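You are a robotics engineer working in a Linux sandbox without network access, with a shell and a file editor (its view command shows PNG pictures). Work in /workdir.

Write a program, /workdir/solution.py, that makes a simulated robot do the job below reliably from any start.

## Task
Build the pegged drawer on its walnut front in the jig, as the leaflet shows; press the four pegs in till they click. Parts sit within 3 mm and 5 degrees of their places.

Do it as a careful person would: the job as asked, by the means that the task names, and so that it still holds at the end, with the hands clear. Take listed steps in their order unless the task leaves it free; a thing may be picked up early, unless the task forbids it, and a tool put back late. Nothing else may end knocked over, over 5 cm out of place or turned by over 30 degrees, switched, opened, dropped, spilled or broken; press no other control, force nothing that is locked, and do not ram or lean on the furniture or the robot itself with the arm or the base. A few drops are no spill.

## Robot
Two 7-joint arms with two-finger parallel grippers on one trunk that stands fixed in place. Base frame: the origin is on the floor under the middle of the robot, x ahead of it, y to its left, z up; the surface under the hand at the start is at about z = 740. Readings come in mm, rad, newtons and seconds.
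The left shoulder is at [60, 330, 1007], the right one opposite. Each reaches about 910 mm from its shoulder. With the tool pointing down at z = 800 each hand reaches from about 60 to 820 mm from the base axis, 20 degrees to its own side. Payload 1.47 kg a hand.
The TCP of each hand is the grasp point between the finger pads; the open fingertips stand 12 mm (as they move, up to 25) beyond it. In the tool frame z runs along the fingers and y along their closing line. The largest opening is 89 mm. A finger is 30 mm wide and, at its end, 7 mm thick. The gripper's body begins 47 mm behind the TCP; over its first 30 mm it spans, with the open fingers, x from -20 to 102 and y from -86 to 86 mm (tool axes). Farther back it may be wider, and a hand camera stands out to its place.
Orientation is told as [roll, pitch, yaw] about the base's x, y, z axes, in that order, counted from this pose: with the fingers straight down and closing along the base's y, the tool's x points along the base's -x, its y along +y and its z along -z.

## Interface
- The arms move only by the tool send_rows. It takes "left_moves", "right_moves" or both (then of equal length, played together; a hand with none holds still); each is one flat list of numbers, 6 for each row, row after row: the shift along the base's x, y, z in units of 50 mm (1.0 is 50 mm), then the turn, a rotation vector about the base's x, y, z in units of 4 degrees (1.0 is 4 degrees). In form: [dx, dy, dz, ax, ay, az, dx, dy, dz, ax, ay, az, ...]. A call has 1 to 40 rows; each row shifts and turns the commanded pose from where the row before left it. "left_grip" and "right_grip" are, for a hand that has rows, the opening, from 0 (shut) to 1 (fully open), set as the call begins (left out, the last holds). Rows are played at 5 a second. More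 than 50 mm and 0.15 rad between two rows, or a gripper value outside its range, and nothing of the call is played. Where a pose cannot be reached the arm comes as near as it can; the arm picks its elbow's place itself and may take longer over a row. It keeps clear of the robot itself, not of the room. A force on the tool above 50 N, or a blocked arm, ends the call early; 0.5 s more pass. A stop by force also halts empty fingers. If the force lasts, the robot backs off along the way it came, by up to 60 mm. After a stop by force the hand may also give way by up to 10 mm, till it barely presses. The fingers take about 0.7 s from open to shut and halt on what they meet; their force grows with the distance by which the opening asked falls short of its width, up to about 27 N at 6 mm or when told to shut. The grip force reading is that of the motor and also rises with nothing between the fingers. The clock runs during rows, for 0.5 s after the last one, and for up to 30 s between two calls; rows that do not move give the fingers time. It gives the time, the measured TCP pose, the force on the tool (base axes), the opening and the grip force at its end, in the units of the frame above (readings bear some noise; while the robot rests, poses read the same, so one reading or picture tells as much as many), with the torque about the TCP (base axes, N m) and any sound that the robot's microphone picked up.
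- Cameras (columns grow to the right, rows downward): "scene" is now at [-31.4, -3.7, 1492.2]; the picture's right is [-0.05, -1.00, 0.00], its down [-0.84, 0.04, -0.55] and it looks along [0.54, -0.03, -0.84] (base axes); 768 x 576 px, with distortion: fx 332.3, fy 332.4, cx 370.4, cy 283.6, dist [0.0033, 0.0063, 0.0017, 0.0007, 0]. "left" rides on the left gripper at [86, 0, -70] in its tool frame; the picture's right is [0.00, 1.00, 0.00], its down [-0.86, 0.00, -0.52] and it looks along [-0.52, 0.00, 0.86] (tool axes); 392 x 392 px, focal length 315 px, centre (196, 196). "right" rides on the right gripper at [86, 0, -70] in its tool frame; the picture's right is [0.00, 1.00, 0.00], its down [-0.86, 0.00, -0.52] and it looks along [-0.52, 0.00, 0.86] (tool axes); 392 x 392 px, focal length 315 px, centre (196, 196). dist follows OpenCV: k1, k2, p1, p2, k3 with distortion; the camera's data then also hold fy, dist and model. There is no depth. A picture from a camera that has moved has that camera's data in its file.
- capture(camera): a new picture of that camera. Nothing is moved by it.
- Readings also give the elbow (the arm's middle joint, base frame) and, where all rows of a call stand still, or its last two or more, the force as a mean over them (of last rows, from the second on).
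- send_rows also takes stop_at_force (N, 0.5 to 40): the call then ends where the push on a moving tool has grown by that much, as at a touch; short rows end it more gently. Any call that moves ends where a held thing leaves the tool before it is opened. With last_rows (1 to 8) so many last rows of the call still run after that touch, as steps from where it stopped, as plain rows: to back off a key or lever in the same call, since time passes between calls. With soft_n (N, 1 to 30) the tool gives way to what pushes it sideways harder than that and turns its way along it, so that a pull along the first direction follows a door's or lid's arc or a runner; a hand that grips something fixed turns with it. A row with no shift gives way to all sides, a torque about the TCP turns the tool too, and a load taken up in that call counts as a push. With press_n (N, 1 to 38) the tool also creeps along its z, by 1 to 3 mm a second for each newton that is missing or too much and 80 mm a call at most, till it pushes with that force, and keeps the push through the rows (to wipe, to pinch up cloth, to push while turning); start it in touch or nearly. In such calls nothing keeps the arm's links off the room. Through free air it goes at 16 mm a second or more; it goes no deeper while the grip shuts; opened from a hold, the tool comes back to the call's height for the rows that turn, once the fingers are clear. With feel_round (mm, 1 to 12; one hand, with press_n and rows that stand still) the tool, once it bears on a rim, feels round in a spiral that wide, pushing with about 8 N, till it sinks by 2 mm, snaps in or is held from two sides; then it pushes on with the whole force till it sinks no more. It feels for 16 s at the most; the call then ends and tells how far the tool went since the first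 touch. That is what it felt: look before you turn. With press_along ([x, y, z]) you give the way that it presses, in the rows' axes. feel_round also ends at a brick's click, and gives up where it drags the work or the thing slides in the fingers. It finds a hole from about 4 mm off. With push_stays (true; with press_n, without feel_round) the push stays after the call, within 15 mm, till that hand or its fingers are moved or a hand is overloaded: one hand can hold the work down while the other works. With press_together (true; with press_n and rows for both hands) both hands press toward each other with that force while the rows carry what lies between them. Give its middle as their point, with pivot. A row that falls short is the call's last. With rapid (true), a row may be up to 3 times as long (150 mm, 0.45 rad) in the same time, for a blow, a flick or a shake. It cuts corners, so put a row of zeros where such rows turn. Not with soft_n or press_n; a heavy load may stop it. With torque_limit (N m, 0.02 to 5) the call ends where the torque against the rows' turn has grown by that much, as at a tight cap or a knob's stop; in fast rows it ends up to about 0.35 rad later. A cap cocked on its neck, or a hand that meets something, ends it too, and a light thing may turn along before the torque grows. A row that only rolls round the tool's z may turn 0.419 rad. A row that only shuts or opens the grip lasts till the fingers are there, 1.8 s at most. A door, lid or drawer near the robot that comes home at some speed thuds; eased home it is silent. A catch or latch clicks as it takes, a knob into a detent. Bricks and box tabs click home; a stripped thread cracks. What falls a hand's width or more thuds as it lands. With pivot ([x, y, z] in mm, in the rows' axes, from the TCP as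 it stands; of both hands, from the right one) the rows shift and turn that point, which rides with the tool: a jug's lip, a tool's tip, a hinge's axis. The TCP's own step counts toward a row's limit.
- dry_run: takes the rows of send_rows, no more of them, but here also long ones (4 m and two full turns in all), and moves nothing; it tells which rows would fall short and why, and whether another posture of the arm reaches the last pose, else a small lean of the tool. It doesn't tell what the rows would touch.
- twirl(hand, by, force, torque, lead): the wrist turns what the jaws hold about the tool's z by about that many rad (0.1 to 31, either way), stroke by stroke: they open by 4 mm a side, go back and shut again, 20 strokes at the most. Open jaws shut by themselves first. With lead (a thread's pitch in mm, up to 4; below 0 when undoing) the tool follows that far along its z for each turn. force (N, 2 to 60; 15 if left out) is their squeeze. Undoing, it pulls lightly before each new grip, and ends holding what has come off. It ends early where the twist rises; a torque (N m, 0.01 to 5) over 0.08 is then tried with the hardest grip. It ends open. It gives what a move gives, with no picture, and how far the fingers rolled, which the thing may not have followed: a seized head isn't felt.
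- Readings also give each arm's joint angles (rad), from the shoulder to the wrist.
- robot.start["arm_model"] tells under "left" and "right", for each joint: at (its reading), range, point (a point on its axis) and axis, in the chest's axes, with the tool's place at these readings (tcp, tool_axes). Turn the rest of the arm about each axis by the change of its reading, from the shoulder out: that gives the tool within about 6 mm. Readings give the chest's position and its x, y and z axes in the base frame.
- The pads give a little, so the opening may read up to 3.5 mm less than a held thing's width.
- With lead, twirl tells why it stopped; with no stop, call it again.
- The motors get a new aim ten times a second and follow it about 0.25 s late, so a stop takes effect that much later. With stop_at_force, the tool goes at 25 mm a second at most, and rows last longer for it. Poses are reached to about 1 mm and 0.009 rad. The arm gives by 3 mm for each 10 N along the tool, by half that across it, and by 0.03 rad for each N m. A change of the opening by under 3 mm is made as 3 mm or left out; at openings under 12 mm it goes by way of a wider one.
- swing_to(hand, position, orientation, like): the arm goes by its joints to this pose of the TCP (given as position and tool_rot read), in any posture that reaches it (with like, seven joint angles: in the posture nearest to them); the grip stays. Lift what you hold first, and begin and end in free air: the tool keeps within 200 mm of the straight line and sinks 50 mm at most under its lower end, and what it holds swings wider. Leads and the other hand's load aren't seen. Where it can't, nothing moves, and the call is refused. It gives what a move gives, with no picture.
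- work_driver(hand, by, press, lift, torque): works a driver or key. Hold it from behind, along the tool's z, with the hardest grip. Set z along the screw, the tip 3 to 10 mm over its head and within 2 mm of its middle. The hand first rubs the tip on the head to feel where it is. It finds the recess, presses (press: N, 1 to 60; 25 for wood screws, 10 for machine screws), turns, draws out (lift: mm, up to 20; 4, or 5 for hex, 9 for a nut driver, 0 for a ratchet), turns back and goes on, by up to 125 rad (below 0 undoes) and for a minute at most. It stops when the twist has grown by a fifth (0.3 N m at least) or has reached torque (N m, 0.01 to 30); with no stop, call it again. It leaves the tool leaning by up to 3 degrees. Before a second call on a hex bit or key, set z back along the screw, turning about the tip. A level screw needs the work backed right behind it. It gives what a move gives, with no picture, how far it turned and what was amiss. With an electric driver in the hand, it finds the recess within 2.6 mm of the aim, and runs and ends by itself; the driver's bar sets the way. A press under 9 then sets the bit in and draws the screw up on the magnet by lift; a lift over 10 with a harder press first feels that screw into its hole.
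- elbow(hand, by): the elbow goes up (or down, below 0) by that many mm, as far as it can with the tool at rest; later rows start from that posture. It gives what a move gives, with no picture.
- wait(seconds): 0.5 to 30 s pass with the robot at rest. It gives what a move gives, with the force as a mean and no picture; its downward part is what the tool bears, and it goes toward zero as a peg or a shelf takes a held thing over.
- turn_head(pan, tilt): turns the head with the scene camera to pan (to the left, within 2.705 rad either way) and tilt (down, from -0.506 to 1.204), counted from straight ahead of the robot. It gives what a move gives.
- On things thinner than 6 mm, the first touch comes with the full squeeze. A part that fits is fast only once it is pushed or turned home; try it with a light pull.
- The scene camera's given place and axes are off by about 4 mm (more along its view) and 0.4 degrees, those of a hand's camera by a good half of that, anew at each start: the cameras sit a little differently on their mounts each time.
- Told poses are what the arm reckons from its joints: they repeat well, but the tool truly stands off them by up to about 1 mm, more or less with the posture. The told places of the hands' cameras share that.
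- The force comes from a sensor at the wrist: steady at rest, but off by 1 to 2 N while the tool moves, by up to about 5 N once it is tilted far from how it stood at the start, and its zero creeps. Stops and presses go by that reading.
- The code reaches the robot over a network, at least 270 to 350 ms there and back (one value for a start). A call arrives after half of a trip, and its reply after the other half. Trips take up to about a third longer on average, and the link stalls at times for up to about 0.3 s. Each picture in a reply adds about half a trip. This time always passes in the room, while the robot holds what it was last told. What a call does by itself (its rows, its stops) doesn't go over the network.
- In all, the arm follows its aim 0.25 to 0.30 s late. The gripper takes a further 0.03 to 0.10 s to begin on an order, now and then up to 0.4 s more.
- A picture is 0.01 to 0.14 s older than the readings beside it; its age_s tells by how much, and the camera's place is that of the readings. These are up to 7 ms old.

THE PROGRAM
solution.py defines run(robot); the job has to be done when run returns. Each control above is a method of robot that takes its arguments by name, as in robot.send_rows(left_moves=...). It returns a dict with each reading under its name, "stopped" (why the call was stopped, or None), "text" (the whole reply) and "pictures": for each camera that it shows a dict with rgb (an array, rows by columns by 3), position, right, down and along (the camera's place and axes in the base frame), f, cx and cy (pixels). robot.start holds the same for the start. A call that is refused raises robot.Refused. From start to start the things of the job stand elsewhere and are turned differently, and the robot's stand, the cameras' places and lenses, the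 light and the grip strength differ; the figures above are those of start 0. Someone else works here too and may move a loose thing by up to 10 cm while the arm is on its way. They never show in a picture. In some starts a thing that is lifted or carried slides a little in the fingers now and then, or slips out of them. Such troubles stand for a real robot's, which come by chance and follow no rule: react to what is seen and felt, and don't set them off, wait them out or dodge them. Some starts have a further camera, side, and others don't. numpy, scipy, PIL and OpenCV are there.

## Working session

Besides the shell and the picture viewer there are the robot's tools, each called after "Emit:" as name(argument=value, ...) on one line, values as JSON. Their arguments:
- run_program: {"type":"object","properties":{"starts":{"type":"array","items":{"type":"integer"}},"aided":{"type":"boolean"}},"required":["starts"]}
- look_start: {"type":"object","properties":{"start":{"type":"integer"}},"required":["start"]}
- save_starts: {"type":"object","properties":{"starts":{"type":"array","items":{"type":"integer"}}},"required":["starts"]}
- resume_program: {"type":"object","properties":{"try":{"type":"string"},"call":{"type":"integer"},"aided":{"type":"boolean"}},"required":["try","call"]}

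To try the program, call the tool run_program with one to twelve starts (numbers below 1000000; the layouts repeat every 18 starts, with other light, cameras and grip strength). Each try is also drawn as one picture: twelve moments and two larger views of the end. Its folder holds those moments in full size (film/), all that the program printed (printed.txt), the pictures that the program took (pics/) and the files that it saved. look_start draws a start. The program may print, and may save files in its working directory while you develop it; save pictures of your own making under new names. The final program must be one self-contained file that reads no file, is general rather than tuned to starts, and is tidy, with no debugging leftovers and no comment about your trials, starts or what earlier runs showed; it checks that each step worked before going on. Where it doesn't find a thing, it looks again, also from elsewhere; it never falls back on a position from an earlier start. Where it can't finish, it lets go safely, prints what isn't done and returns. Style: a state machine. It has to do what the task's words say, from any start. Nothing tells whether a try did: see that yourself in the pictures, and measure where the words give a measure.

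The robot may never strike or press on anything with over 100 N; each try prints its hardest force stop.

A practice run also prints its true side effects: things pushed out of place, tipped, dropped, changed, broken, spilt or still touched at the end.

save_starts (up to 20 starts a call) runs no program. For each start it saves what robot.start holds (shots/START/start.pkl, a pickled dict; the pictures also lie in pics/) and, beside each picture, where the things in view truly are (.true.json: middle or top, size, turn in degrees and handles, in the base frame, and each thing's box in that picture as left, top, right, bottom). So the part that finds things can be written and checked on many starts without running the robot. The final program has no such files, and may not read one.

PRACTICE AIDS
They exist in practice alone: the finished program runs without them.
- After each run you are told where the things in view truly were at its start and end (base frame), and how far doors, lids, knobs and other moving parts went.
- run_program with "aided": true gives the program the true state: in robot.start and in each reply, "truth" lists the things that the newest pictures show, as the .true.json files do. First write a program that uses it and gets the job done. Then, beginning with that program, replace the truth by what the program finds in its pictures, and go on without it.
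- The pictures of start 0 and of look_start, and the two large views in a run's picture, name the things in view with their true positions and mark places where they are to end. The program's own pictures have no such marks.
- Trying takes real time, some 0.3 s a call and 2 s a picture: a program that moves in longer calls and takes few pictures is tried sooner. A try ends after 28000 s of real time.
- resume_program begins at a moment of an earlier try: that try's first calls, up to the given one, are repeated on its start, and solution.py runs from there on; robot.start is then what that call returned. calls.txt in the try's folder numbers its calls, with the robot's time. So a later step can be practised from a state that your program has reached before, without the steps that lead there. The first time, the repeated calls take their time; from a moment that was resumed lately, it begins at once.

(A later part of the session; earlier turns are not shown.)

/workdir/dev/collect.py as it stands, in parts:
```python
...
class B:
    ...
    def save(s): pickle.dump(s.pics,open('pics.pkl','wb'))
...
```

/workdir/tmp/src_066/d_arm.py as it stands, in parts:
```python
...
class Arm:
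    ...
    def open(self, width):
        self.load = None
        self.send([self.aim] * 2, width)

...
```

Emit:
run_program(starts=[197,207,208,209,210,211,212,213,214,215,216,217])

```text
start 197: the program ran to its end; ended at 1083 s after 495 calls; force stops 0; side effects: none; picture: runs/066_start197/film.png
truly, at the start (base frame, mm): left maple side middle [465.0, 315.0, 832.0], turned -90.0 degrees; right maple side middle [465.0, 245.0, 831.0], turned -90.0 degrees; housed maple back middle [342.0, -348.0, 748.0], turned -116.0 degrees; sliding plywood bottom middle [478.0, -310.0, 835.0], turned -90.0 degrees; button peg middle [257.0, 340.0, 745.0], turned -29.0 degrees; button peg middle [330.0, 298.0, 763.0], turned -90.0 degrees; button peg middle [330.0, 262.0, 763.0], turned -90.0 degrees; button peg middle [330.0, 226.0, 763.0], turned -90.0 degrees; leaflet middle [646.0, 262.0, 873.0], turned -84.0 degrees; grooved drawer front middle [430.0, 0.0, 761.0], turned -90.0 degrees
truly, at the end (base frame, mm): left maple side middle [435.0, 108.0, 847.0], turned -90.0 degrees; right maple side middle [435.0, -107.0, 846.0], turned -90.0 degrees; housed maple back middle [427.0, 0.0, 925.0], turned -90.0 degrees; sliding plywood bottom middle [459.0, 0.0, 852.0], turned -90.0 degrees; button peg middle [443.0, 108.0, 923.0], turned 81.0 degrees; button peg middle [415.0, 108.0, 923.0], turned -90.0 degrees; button peg middle [443.0, -107.0, 923.0], turned -66.0 degrees; button peg middle [415.0, -107.0, 923.0], turned -89.0 degrees
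shift: the right hand has no clear way
The drawer is built.

start 207: the program ran to its end; ended at 1248 s after 572 calls; force stops 0; side effects: none; picture: runs/066_start207/film.png
truly, at the start (base frame, mm): left maple side middle [515.0, 315.0, 832.0], turned -90.0 degrees; right maple side middle [515.0, 245.0, 831.0], turned -90.0 degrees; housed maple back middle [410.0, -435.0, 748.0], turned 56.0 degrees; sliding plywood bottom middle [528.0, -310.0, 835.0], turned -90.0 degrees; button peg middle [380.0, 334.0, 763.0], turned -90.0 degrees; button peg middle [380.0, 298.0, 763.0], turned -90.0 degrees; button peg middle [380.0, 262.0, 763.0], turned -90.0 degrees; button peg middle [366.0, 55.0, 745.0], turned 124.0 degrees; grooved drawer front middle [480.0, 0.0, 761.0], turned -90.0 degrees; leaflet middle [686.0, 120.0, 873.0], turned -89.0 degrees
truly, at the end (base frame, mm): left maple side middle [485.0, 107.0, 846.0], turned -90.0 degrees; right maple side middle [485.0, -108.0, 846.0], turned -90.0 degrees; housed maple back middle [477.0, 0.0, 924.0], turned -90.0 degrees; sliding plywood bottom middle [509.0, 0.0, 852.0], turned -90.0 degrees; button peg middle [493.0, 107.0, 923.0], turned -73.0 degrees; button peg middle [465.0, 107.0, 923.0], turned -90.0 degrees; button peg middle [465.0, -108.0, 923.0], turned -118.0 degrees; button peg middle [493.0, -108.0, 923.0], turned 169.0 degrees
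seat: the peg slipped out of the fingers
take: the peg is not where it was
take: the peg is not where it was
The drawer is built.

start 208: the program ran to its end; ended at 1013 s after 459 calls; force stops 0; side effects: none; picture: runs/066_start208/film.png
truly, at the start (base frame, mm): left maple side middle [465.0, 265.0, 832.0], turned -90.0 degrees; right maple side middle [465.0, 195.0, 831.0], turned -90.0 degrees; housed maple back middle [349.0, -429.0, 748.0], turned -127.0 degrees; sliding plywood bottom middle [478.0, -360.0, 835.0], turned -90.0 degrees; button peg middle [330.0, 284.0, 763.0], turned -90.0 degrees; button peg middle [330.0, 248.0, 763.0], turned -90.0 degrees; button peg middle [330.0, 212.0, 763.0], turned -90.0 degrees; button peg middle [330.0, 176.0, 763.0], turned -90.0 degrees; grooved drawer front middle [430.0, -50.0, 761.0], turned -90.0 degrees; leaflet middle [694.0, 199.0, 873.0], turned -81.0 degrees
truly, at the end (base frame, mm): left maple side middle [435.0, 58.0, 847.0], turned -90.0 degrees; right maple side middle [435.0, -158.0, 846.0], turned -90.0 degrees; housed maple back middle [427.0, -50.0, 924.0], turned -90.0 degrees; sliding plywood bottom middle [459.0, -49.0, 852.0], turned -90.0 degrees; button peg middle [415.0, 58.0, 923.0], turned -90.0 degrees; button peg middle [443.0, 58.0, 923.0], turned -90.0 degrees; button peg middle [443.0, -158.0, 923.0], turned -62.0 degrees; button peg middle [415.0, -158.0, 923.0], turned -61.0 degrees
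take: the back slipped out of the fingers
The drawer is built.

start 209: the program ran to its end; ended at 994 s after 477 calls; force stops 0; side effects: none; picture: runs/066_start209/film.png
truly, at the start (base frame, mm): left maple side middle [465.0, 315.0, 832.0], turned -90.0 degrees; right maple side middle [465.0, 245.0, 831.0], turned -90.0 degrees; housed maple back middle [334.0, -284.0, 748.0], turned 27.0 degrees; sliding plywood bottom middle [478.0, -310.0, 835.0], turned -90.0 degrees; button peg middle [330.0, 334.0, 763.0], turned -90.0 degrees; button peg middle [330.0, 298.0, 763.0], turned -90.0 degrees; button peg middle [330.0, 262.0, 763.0], turned -90.0 degrees; button peg middle [326.0, 195.0, 745.0], turned 92.0 degrees; grooved drawer front middle [430.0, 0.0, 761.0], turned -90.0 degrees; leaflet middle [690.0, 44.0, 873.0], turned -100.0 degrees
truly, at the end (base frame, mm): left maple side middle [435.0, 108.0, 847.0], turned -90.0 degrees; right maple side middle [435.0, -107.0, 846.0], turned -90.0 degrees; housed maple back middle [427.0, 0.0, 924.0], turned -90.0 degrees; sliding plywood bottom middle [459.0, 0.0, 852.0], turned -90.0 degrees; button peg middle [415.0, 108.0, 924.0], turned -91.0 degrees; button peg middle [443.0, -107.0, 923.0], turned -89.0 degrees; button peg middle [415.0, -107.0, 924.0], turned -60.0 degrees; button peg middle [443.0, 108.0, 923.0], turned 157.0 degrees
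The drawer is built.

start 210: the program ran to its end; ended at 860 s after 426 calls; force stops 0; side effects: none; picture: runs/066_start210/film.png
truly, at the start (base frame, mm): left maple side middle [515.0, 265.0, 832.0], turned -90.0 degrees; right maple side middle [515.0, 195.0, 831.0], turned -90.0 degrees; housed maple back middle [647.0, -109.0, 748.0], turned -105.0 degrees; sliding plywood bottom middle [528.0, -360.0, 835.0], turned -90.0 degrees; button peg middle [380.0, 284.0, 763.0], turned -90.0 degrees; button peg middle [380.0, 248.0, 763.0], turned -90.0 degrees; button peg middle [380.0, 212.0, 763.0], turned -90.0 degrees; button peg middle [380.0, 176.0, 763.0], turned -90.0 degrees; grooved drawer front middle [480.0, -50.0, 761.0], turned -90.0 degrees
truly, at the end (base frame, mm): left maple side middle [485.0, 57.0, 847.0], turned -90.0 degrees; right maple side middle [484.0, -158.0, 846.0], turned -90.0 degrees; housed maple back middle [476.0, -50.0, 925.0], turned -90.0 degrees; sliding plywood bottom middle [509.0, -51.0, 852.0], turned -90.0 degrees; button peg middle [465.0, 57.0, 923.0], turned -90.0 degrees; button peg middle [493.0, 57.0, 923.0], turned -34.0 degrees; button peg middle [493.0, -158.0, 923.0], turned 0.0 degrees; button peg middle [465.0, -158.0, 923.0], turned -90.0 degrees
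The drawer is built.

start 211: the program ran to its end; ended at 1206 s after 556 calls; force stops 0; side effects: none; picture: runs/066_start211/film.png
truly, at the start (base frame, mm): left maple side middle [465.0, 365.0, 832.0], turned -90.0 degrees; right maple side middle [465.0, 295.0, 831.0], turned -90.0 degrees; housed maple back middle [293.0, -71.0, 748.0], turned -70.0 degrees; sliding plywood bottom middle [478.0, -260.0, 835.0], turned -90.0 degrees; button peg middle [330.0, 384.0, 763.0], turned -90.0 degrees; button peg middle [330.0, 348.0, 763.0], turned -90.0 degrees; button peg middle [330.0, 312.0, 763.0], turned -90.0 degrees; button peg middle [330.0, 240.0, 745.0], turned 72.0 degrees; grooved drawer front middle [430.0, 50.0, 761.0], turned -90.0 degrees; leaflet middle [725.0, 169.0, 873.0], turned -89.0 degrees
truly, at the end (base frame, mm): left maple side middle [435.0, 157.0, 847.0], turned -90.0 degrees; right maple side middle [434.0, -58.0, 846.0], turned -90.0 degrees; housed maple back middle [427.0, 50.0, 925.0], turned -90.0 degrees; sliding plywood bottom middle [459.0, 49.0, 852.0], turned -90.0 degrees; button peg middle [415.0, 157.0, 923.0], turned -90.0 degrees; button peg middle [443.0, -58.0, 923.0], turned -91.0 degrees; button peg middle [415.0, -58.0, 923.0], turned -90.0 degrees; button peg middle [443.0, 157.0, 923.0], turned -144.0 degrees
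The drawer is built.

start 212: the program ran to its end; ended at 1484 s after 704 calls; force stops 0; side effects: none; picture: runs/066_start212/film.png
truly, at the start (base frame, mm): left maple side middle [615.0, 115.0, 832.0], turned -90.0 degrees; right maple side middle [615.0, 45.0, 831.0], turned -90.0 degrees; housed maple back middle [484.0, -586.0, 748.0], turned -27.0 degrees; sliding plywood bottom middle [628.0, -510.0, 835.0], turned -90.0 degrees; button peg middle [470.0, 172.0, 745.0], turned 90.0 degrees; button peg middle [480.0, 98.0, 763.0], turned -90.0 degrees; button peg middle [480.0, 62.0, 763.0], turned -90.0 degrees; button peg middle [480.0, 26.0, 763.0], turned -90.0 degrees; grooved drawer front middle [580.0, -200.0, 761.0], turned -90.0 degrees
truly, at the end (base frame, mm): left maple side middle [584.0, -92.0, 847.0], turned -90.0 degrees; right maple side middle [585.0, -307.0, 846.0], turned -90.0 degrees; housed maple back middle [577.0, -200.0, 925.0], turned -90.0 degrees; sliding plywood bottom middle [609.0, -199.0, 852.0], turned -90.0 degrees; button peg middle [593.0, -92.0, 923.0], turned -177.0 degrees; button peg middle [565.0, -92.0, 923.0], turned -90.0 degrees; button peg middle [593.0, -307.0, 923.0], turned -90.0 degrees; button peg middle [565.0, -307.0, 923.0], turned -86.0 degrees
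press: the peg does not click home
press: the peg does not click home
seat: cannot see how the peg sits in the fingers
seat: cannot see how the peg sits in the fingers
The drawer is built.

start 213: the program ran to its end; ended at 932 s after 441 calls; force stops 0; side effects: none; picture: runs/066_start213/film.png
truly, at the start (base frame, mm): left maple side middle [615.0, 265.0, 832.0], turned -90.0 degrees; right maple side middle [615.0, 195.0, 831.0], turned -90.0 degrees; housed maple back middle [510.0, -407.0, 748.0], turned 76.0 degrees; sliding plywood bottom middle [628.0, -360.0, 835.0], turned -90.0 degrees; button peg middle [419.0, 271.0, 745.0], turned -45.0 degrees; button peg middle [480.0, 248.0, 763.0], turned -90.0 degrees; button peg middle [480.0, 212.0, 763.0], turned -90.0 degrees; button peg middle [480.0, 176.0, 763.0], turned -90.0 degrees; leaflet middle [823.0, 239.0, 873.0], turned -100.0 degrees; grooved drawer front middle [580.0, -50.0, 761.0], turned -90.0 degrees
truly, at the end (base frame, mm): left maple side middle [584.0, 57.0, 847.0], turned -90.0 degrees; right maple side middle [585.0, -158.0, 846.0], turned -90.0 degrees; housed maple back middle [577.0, -50.0, 925.0], turned -90.0 degrees; sliding plywood bottom middle [609.0, -50.0, 852.0], turned -90.0 degrees; button peg middle [593.0, 57.0, 923.0], turned 163.0 degrees; button peg middle [565.0, 57.0, 923.0], turned -90.0 degrees; button peg middle [593.0, -158.0, 923.0], turned -30.0 degrees; button peg middle [565.0, -158.0, 924.0], turned -60.0 degrees
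The drawer is built.

start 214: the program ran to its end; ended at 897 s after 426 calls; force stops 0; side effects: none; picture: runs/066_start214/film.png
truly, at the start (base frame, mm): left maple side middle [515.0, 265.0, 832.0], turned -90.0 degrees; right maple side middle [515.0, 195.0, 831.0], turned -90.0 degrees; housed maple back middle [612.0, -164.0, 748.0], turned -87.0 degrees; sliding plywood bottom middle [528.0, -360.0, 835.0], turned -90.0 degrees; button peg middle [380.0, 284.0, 763.0], turned -90.0 degrees; button peg middle [380.0, 248.0, 763.0], turned -90.0 degrees; button peg middle [380.0, 212.0, 763.0], turned -90.0 degrees; button peg middle [380.0, 176.0, 763.0], turned -90.0 degrees; grooved drawer front middle [480.0, -50.0, 761.0], turned -90.0 degrees; leaflet middle [812.0, 116.0, 873.0], turned -102.0 degrees
truly, at the end (base frame, mm): left maple side middle [485.0, 57.0, 847.0], turned -90.0 degrees; right maple side middle [485.0, -158.0, 846.0], turned -90.0 degrees; housed maple back middle [478.0, -50.0, 925.0], turned -90.0 degrees; sliding plywood bottom middle [509.0, -50.0, 852.0], turned -90.0 degrees; button peg middle [466.0, 57.0, 924.0], turned -89.0 degrees; button peg middle [494.0, 57.0, 923.0], turned -90.0 degrees; button peg middle [493.0, -158.0, 923.0], turned 1.0 degrees; button peg middle [465.0, -158.0, 923.0], turned -90.0 degrees
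The drawer is built.

start 215: the program ran to its end; ended at 1068 s after 488 calls; force stops 0; side effects: none; picture: runs/066_start215/film.png
truly, at the start (base frame, mm): left maple side middle [465.0, 315.0, 832.0], turned -90.0 degrees; right maple side middle [465.0, 245.0, 831.0], turned -90.0 degrees; housed maple back middle [342.0, -348.0, 748.0], turned -116.0 degrees; sliding plywood bottom middle [478.0, -310.0, 835.0], turned -90.0 degrees; button peg middle [257.0, 340.0, 745.0], turned -29.0 degrees; button peg middle [330.0, 298.0, 763.0], turned -90.0 degrees; button peg middle [330.0, 262.0, 763.0], turned -90.0 degrees; button peg middle [330.0, 226.0, 763.0], turned -90.0 degrees; leaflet middle [646.0, 262.0, 873.0], turned -84.0 degrees; grooved drawer front middle [430.0, 0.0, 761.0], turned -90.0 degrees
truly, at the end (base frame, mm): left maple side middle [435.0, 107.0, 847.0], turned -90.0 degrees; right maple side middle [434.0, -108.0, 846.0], turned -90.0 degrees; housed maple back middle [427.0, 0.0, 925.0], turned -90.0 degrees; sliding plywood bottom middle [459.0, 0.0, 852.0], turned -90.0 degrees; button peg middle [444.0, 107.0, 923.0], turned 80.0 degrees; button peg middle [416.0, 107.0, 923.0], turned -91.0 degrees; button peg middle [443.0, -108.0, 923.0], turned -90.0 degrees; button peg middle [415.0, -108.0, 923.0], turned -92.0 degrees
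shift: the right hand has no clear way
The drawer is built.

start 216: the program ran to its end; ended at 925 s after 439 calls; force stops 0; side effects: none; picture: runs/066_start216/film.png
truly, at the start (base frame, mm): left maple side middle [515.0, 265.0, 832.0], turned -90.0 degrees; right maple side middle [515.0, 195.0, 831.0], turned -90.0 degrees; housed maple back middle [328.0, -257.0, 748.0], turned -65.0 degrees; sliding plywood bottom middle [528.0, -360.0, 835.0], turned -90.0 degrees; button peg middle [381.0, 370.0, 745.0], turned 164.0 degrees; button peg middle [380.0, 248.0, 763.0], turned -90.0 degrees; button peg middle [380.0, 212.0, 763.0], turned -90.0 degrees; button peg middle [380.0, 176.0, 763.0], turned -90.0 degrees; grooved drawer front middle [480.0, -50.0, 761.0], turned -90.0 degrees; leaflet middle [756.0, 98.0, 873.0], turned -76.0 degrees
truly, at the end (base frame, mm): left maple side middle [486.0, 57.0, 847.0], turned -90.0 degrees; right maple side middle [484.0, -158.0, 846.0], turned -90.0 degrees; housed maple back middle [477.0, -50.0, 925.0], turned -90.0 degrees; sliding plywood bottom middle [509.0, -50.0, 852.0], turned -90.0 degrees; button peg middle [494.0, 57.0, 923.0], turned 108.0 degrees; button peg middle [466.0, 57.0, 923.0], turned -90.0 degrees; button peg middle [493.0, -158.0, 923.0], turned -30.0 degrees; button peg middle [465.0, -158.0, 923.0], turned -90.0 degrees
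The drawer is built.

start 217: the program ran to its end; ended at 962 s after 444 calls; force stops 0; side effects: none; picture: runs/066_start217/film.png
truly, at the start (base frame, mm): left maple side middle [615.0, 215.0, 832.0], turned -90.0 degrees; right maple side middle [615.0, 145.0, 831.0], turned -90.0 degrees; housed maple back middle [559.0, -501.0, 748.0], turned -94.0 degrees; sliding plywood bottom middle [628.0, -410.0, 835.0], turned -90.0 degrees; button peg middle [480.0, 234.0, 763.0], turned -90.0 degrees; button peg middle [480.0, 198.0, 763.0], turned -90.0 degrees; button peg middle [480.0, 162.0, 763.0], turned -90.0 degrees; button peg middle [480.0, 126.0, 763.0], turned -90.0 degrees; grooved drawer front middle [580.0, -100.0, 761.0], turned -90.0 degrees; leaflet middle [799.0, 179.0, 873.0], turned -80.0 degrees
truly, at the end (base frame, mm): left maple side middle [585.0, 8.0, 847.0], turned -90.0 degrees; right maple side middle [584.0, -208.0, 846.0], turned -90.0 degrees; housed maple back middle [576.0, -100.0, 925.0], turned -90.0 degrees; sliding plywood bottom middle [609.0, -101.0, 852.0], turned -90.0 degrees; button peg middle [565.0, 8.0, 924.0], turned -90.0 degrees; button peg middle [593.0, 8.0, 923.0], turned -70.0 degrees; button peg middle [592.0, -208.0, 923.0], turned -90.0 degrees; button peg middle [564.0, -208.0, 923.0], turned -90.0 degrees
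The drawer is built.
```

View /workdir/runs/066_start212/film.png

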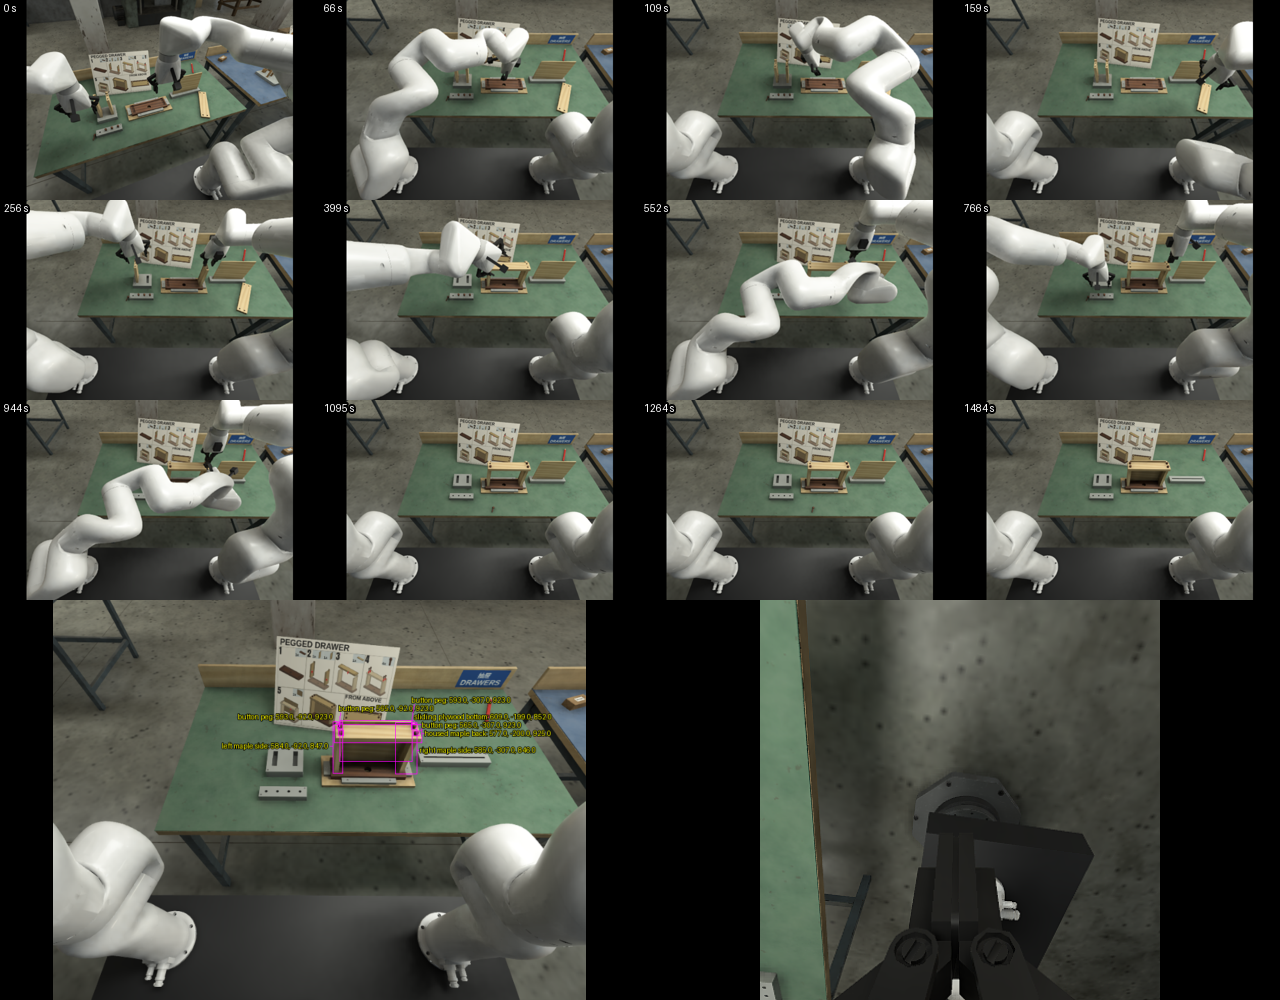

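View /workdir/runs/066_start207/film.png

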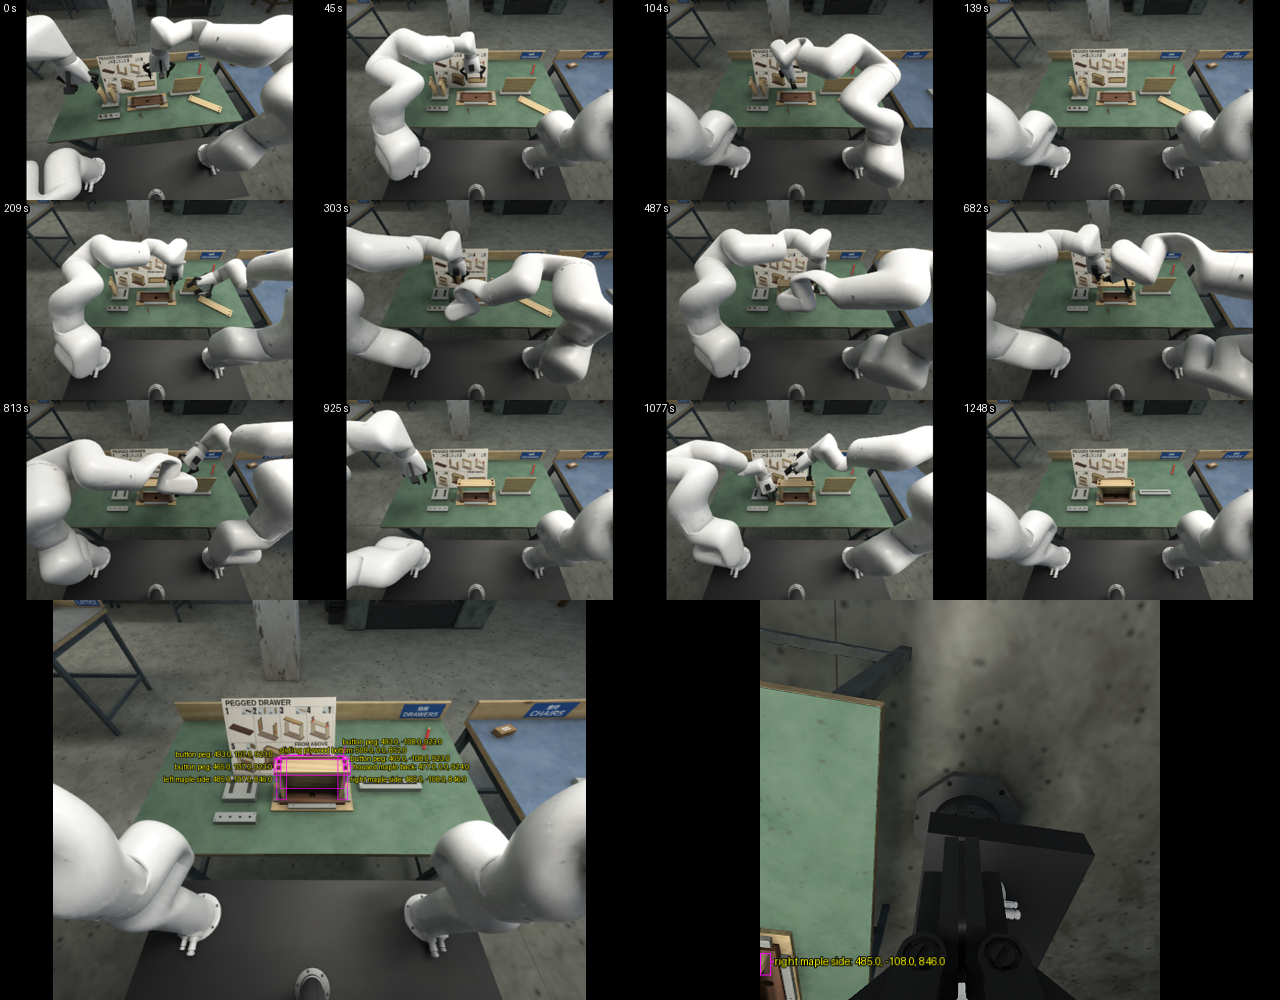

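```bash
cd /workdir && cmp solution.py tmp/solution_final_066.py && echo same; ls runs/066_start212; for s in 207 208 212 215; do echo == $s; cat runs/066_start$s/printed.txt; done; grep -n -i "click\|thud" runs/066_start212/calls.txt | head -20; head -c 600 runs/066_start212/calls.txt
```

```text
same
calls.txt
film
film.png
pics
printed.txt
solution.py
== 207
seat: the peg slipped out of the fingers
take: the peg is not where it was
take: the peg is not where it was
The drawer is built.
== 208
take: the back slipped out of the fingers
The drawer is built.
== 212
press: the peg does not click home
press: the peg does not click home
seat: cannot see how the peg sits in the fingers
seat: cannot see how the peg sits in the fingers
The drawer is built.
== 215
shift: the right hand has no clear way
The drawer is built.
1 0.2 s dry_run
2 1.7 s send_rows
3 5.8 s swing_to
4 9.8 s swing_to
5 11.3 s turn_head
6 11.7 s capture
7 31.7 s swing_to
8 32.0 s dry_run
9 34.8 s send_rows
10 35.1 s capture
11 36.0 s dry_run
12 41.5 s send_rows
13 41.8 s capture
14 42.7 s dry_run
15 46.7 s send_rows
16 47.0 s capture
17 47.9 s dry_run
18 50.1 s send_rows
19 53.3 s swing_to
20 53.7 s dry_run
21 55.7 s send_rows
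22 56.0 s capture
23 65.6 s dry_run
24 67.6 s send_rows
25 71.3 s swing_to
26 75.3 s swing_to
27 75.7 s dry_run
28 77.7 s send_rows
29 78.0 s capture
30 79.0 s dry_run
31 84.3 s send_rows
32 84.6 s capture
33 85.6 s d
```

```bash
cd /workdir && ls runs/066_start212/film; ls runs/066_start212/pics | grep -v json | wc -l; ls runs/066_start212/pics | grep -v json | tr '\n' ' ' | cut -c1-4000; echo; awk '$2>730 && $2<1300 && $4!="dry_run"' runs/066_start212/calls.txt | awk '{printf "%s:%s:%s ", $1,int($2),substr($4,1,4)}'
```

```text
00_0s.png
01_66s.png
02_109s.png
03_159s.png
04_256s.png
05_399s.png
06_552s.png
07_766s.png
08_944s.png
09_1095s.png
10_1264s.png
11_1484s.png
153
000_left.png 000_right.png 000_scene.png 008_scene.png 013_left.png 017_left.png 021_left.png 028_left.png 038_right.png 042_right.png 046_right.png 051_right.png 057_scene.png 062_left.png 067_right.png 075_scene.png 079_right.png 086_right.png 094_right.png 099_left.png 112_right.png 124_right.png 125_left.png 127_right.png 128_left.png 131_right.png 132_left.png 136_left.png 137_right.png 144_left.png 153_left.png 162_left.png 163_right.png 166_left.png 167_right.png 170_left.png 171_right.png 174_left.png 175_right.png 189_right.png 199_right.png 200_left.png 202_right.png 203_left.png 207_right.png 208_left.png 211_right.png 212_left.png 215_right.png 216_left.png 219_left.png 220_right.png 227_left.png 238_right.png 251_right.png 252_left.png 254_right.png 255_left.png 258_right.png 259_left.png 261_right.png 262_left.png 265_right.png 266_left.png 268_right.png 269_left.png 273_right.png 274_left.png 305_left.png 311_right.png 319_right.png 328_right.png 329_left.png 331_right.png 332_left.png 335_right.png 336_left.png 367_left.png 370_right.png 383_right.png 391_right.png 392_left.png 394_right.png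 395_left.png 398_right.png 399_left.png 422_left.png 431_right.png 440_right.png 441_left.png 444_right.png 445_left.png 448_right.png 449_left.png 472_left.png 484_right.png 496_right.png 497_left.png 499_right.png 500_left.png 503_right.png 504_left.png 527_left.png 535_scene.png 539_right.png 545_right.png 548_right.png 551_right.png 557_right.png 564_left.png 571_left.png 584_left.png 588_scene.png 592_right.png 601_right.png 609_right.png 610_left.png 613_right.png 614_left.png 617_right.png 618_left.png 622_right.png 623_left.png 625_right.png 626_left.png 629_right.png 630_left.png 647_left.png 651_scene.png 655_right.png 661_right.png 667_right.png 676_left.png 685_left.png 686_right.png 688_left.png 689_right.png 692_left.png 693_right.png 714_right.png 720_right.png 729_right.png 730_left.png 732_right.png 733_left.png 736_right.png 737_left.png 739_right.png 740_left.png 742_right.png 743_left.png 754_left.png 755_right.png 

365:731:send 366:733:send 367:735:send 368:736:send 369:738:send 370:740:send 372:743:send 373:750:swin 375:753:send 376:753:capt 378:774:send 380:776:send 381:779:swin 383:784:send 384:785:capt 385:786:send 386:787:send 387:789:send 388:791:send 389:793:send 390:795:send 392:805:send 393:806:capt 394:806:capt 395:812:send 396:812:capt 397:813:capt 398:815:send 399:816:send 400:817:capt 401:817:capt 402:819:send 403:820:send 404:822:send 405:824:send 406:825:send 407:827:send 408:829:send 410:830:send 411:833:send 412:834:send 413:836:send 414:838:send 415:840:send 416:842:send 417:844:send 419:846:send 420:850:swin 422:858:send 423:859:capt 425:874:send 426:880:swin 428:882:send 430:884:send 431:887:swin 432:891:swin 434:894:send 435:894:capt 436:896:send 437:898:send 438:899:send 439:902:send 440:904:send 442:914:send 443:919:swin 445:928:send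 446:928:capt 447:929:capt 448:936:send 449:936:capt 450:937:capt 451:939:send 452:941:send 453:941:capt 454:942:capt 455:943:send 456:945:send 457:947:send 458:949:send 459:950:send 460:952:send 461:953:send 463:954:send 464:957:send 465:958:send 466:960:send 467:962:send 468:964:send 469:966:send 470:968:send 472:976:send 473:981:swin 475:984:send 476:984:capt 478:987:send 479:991:swin 481:994:send 482:997:swin 483:997:capt 484:1001:swin 486:1003:send 487:1003:capt 489:1007:send 490:1009:swin 492:1012:send 493:1012:capt 495:1018:send 496:1018:capt 498:1023:send 499:1023:capt 501:1027:send 502:1029:swin 504:1031:send 505:1031:capt 507:1033:send 508:1037:swin 509:1041:swin 511:1044:send 512:1044:capt 514:1050:send 515:1055:swin 517:1058:send 518:1059:capt 519:1060:send 520:1062:send 521:1064:send 522:1066:send 523:1068:send 525:1075:send 526:1079:send 527:1080:send 528:1082:send 530:1087:send 531:1087:capt 533:1090:send 534:1094:swin 535:1095:capt 536:1099:swin 538:1102:send 539:1103:capt 540:1116:swin 542:1119:send 544:1122:send 545:1128:swin 547:1132:send 548:1133:capt 549:1134:send 550:1136:send 551:1138:send 552:1140:send 553:1142:send 555:1151:send 556:1151:capt 557:1152:capt 558:1166:send 559:1166:capt 560:1167:capt 561:1169:send 562:1170:send 563:1171:capt 564:1171:capt 565:1185:send 567:1187:send 568:1187:capt 569:1187:capt 570:1202:send 571:1202:capt 572:1203:capt 573:1205:send 574:1206:send 575:1206:capt 576:1207:capt 577:1219:send 579:1228:send 580:1230:send 581:1234:send 582:1235:send 583:1237:send 585:1240:send 586:1244:swin 588:1248:send 589:1253:swin 591:1255:send 592:1256:capt 594:1259:send 595:1263:swin 596:1263:capt 597:1268:swin 599:1269:send 600:1270:capt 602:1272:send 603:1278:swin 605:1281:send 606:1281:capt 608:1286:send 609:1290:swin 611:1293:send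 612:1294:capt 
```

```bash
cd /workdir && python3 - <<'E'
from PIL import Image, ImageDraw
d='runs/066_start212/pics/'
names='472_left 484_right 496_right 497_left 499_right 500_left 503_right 504_left 527_left 535_scene 539_right 545_right 548_right 551_right 557_right 564_left 571_left 584_left 588_scene 592_right'.split()
W=Image.new('RGB',(5*320,4*320))
for i,n in enumerate(names):
    im=Image.open(d+n+'.png').convert('RGB')
    if 'scene' in n: im=im.crop((220,130,520,430))
    im=im.resize((320,320)); ImageDraw.Draw(im).text((4,4),n,fill='yellow'); W.paste(im,(i%5*320,i//5*320))
W.save('tmp/m212.png')
E
```

```text
(no output)
```

View /workdir/tmp/m212.png

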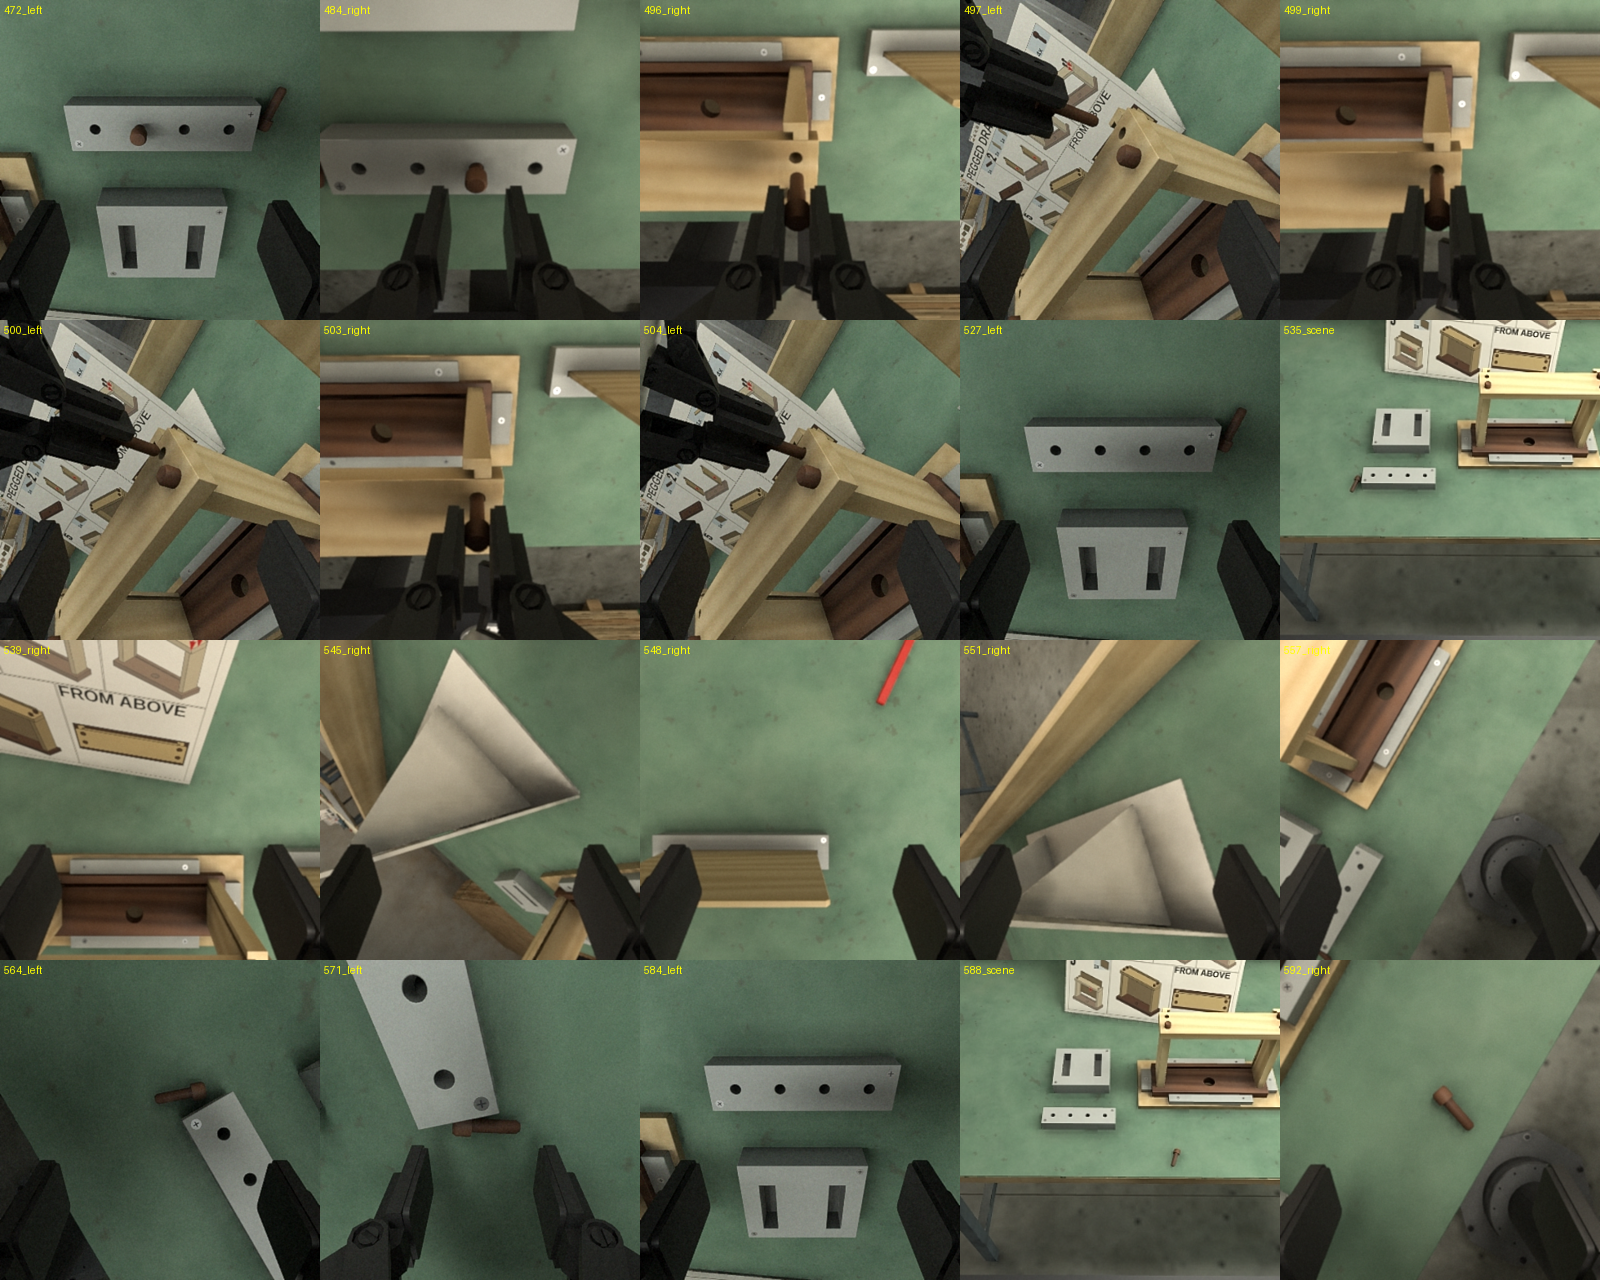

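```bash
cd /workdir && cmp solution.py runs/066_start217/solution.py && echo "same as tested"; sed -n 1,40p solution.py; echo ...; grep -n -i -E "trial|earlier run|debug|todo|start [0-9]|truth|\bnote\(|pickle|imwrite|imread|np\.load|np\.save" solution.py; grep -n "^import\|^from" solution.py; python3 - <<'E'
import tokenize
with open('solution.py','rb') as f:
    c=[t.string for t in tokenize.tokenize(f.readline) if t.type==tokenize.COMMENT]
print(len(c)); print('\n'.join(c))
E
```

```text
same as tested
"""Build the pegged drawer on its front in the jig.

The parts are found by their colours in wide pictures and then measured by fitting their edges in close
pictures of the hand cameras. While one hand seats a part, the other one watches the joint.
Lengths are in mm and forces in N; angles are in degrees unless a name says rad.
"""
import enum
import functools
import itertools

import cv2
import numpy as np
from scipy.ndimage import maximum_filter1d
from scipy.optimize import least_squares
from scipy.spatial import cKDTree
from scipy.spatial.transform import Rotation

X, Y, Z = np.eye(3)
TABLE = 740.0


class Trouble(Exception):
    """A step did not work as planned."""


# ---------------------------------------------------------------- geometry

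def norm(vector):
    return np.linalg.norm(vector, axis=-1)


def unit(vector):
    return vector / np.maximum(norm(vector), 1e-9)[..., None]


def turn(vector):
    """The rotation matrix of a rotation vector in degrees."""
    return Rotation.from_rotvec(np.radians(vector)).as_matrix()


...
7:import enum
8:import functools
9:import itertools
11:import cv2
12:import numpy as np
13:from scipy.ndimage import maximum_filter1d
14:from scipy.optimize import least_squares
15:from scipy.spatial import cKDTree
16:from scipy.spatial.transform import Rotation
49
# ---------------------------------------------------------------- geometry
# the pose at which it was seen to stand for good
# ---------------------------------------------------------------- the drawer's parts
# Each part's axes are those of the finished drawer: x toward the grooves, y along the front, z up.
# from the drawer's middle to the middle of a side
# the height of a side under the back
# of a peg that lies on the table
# the pegs' places along x, from the middle of the front
# The fixtures have their origins on the table. The leaflet's origin is the middle of its foot.
# ---------------------------------------------------------------- pictures
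# the light at a pixel is its value to this power
# ---------------------------------------------------------------- the gripper's outline
# a finger's width
# ---------------------------------------------------------------- finding things by colour
# log(red / green) and log(blue / green), each less that of the table's green mat
# from afar a peg's colour blurs
# there only the blue tells wood from grey
# ---------------------------------------------------------------- the arms
# about how far the fingertips go sideways for each newton along and across the tool
# the wrist stays bent the same way
# the upper arm, which stays near the table
# ---------------------------------------------------------------- what is on the table
# How far a body may be off along and about its axes, by how it is supported.
# else the scene camera hangs somewhere in the room
# room that the arms keep out of while a part in it is not yet measured
# ---------------------------------------------------------------- fitting the parts
# how far the part is lifted; from how far the fingers come
# how far over its place the part is first held
# the turns that leave the part as it is
# the turns after which it can rest on the table
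# where along its length, from its middle, it may be held when it lies; the best first
# the turns from which it topples back, when it is let go on an edge
# how far the open fingers stand off it
# how far they keep off other things; this grows when they are blocked
# how far the part may be off where it stands
# about how far over its place it may stick, and still be pressed home
# how far it may then lean
# from this height on it is only caught on a rim, and can be lifted off
# an arm, a tool pose with which it has been at the part, and a cost for doing so again
# the shutting fingers would meet something else
# ---------------------------------------------------------------- the state machine
# find the fixtures and calibrate the cameras
# pick the leaflet's next step
# measure where its part is
# lay a part that lies awkwardly down elsewhere, or push it there
# get clear after a trouble and decide where to go on
# let go, park the arms and report
# setbacks with one part before giving up
# the last comes from a fit that has nothing to go on
```

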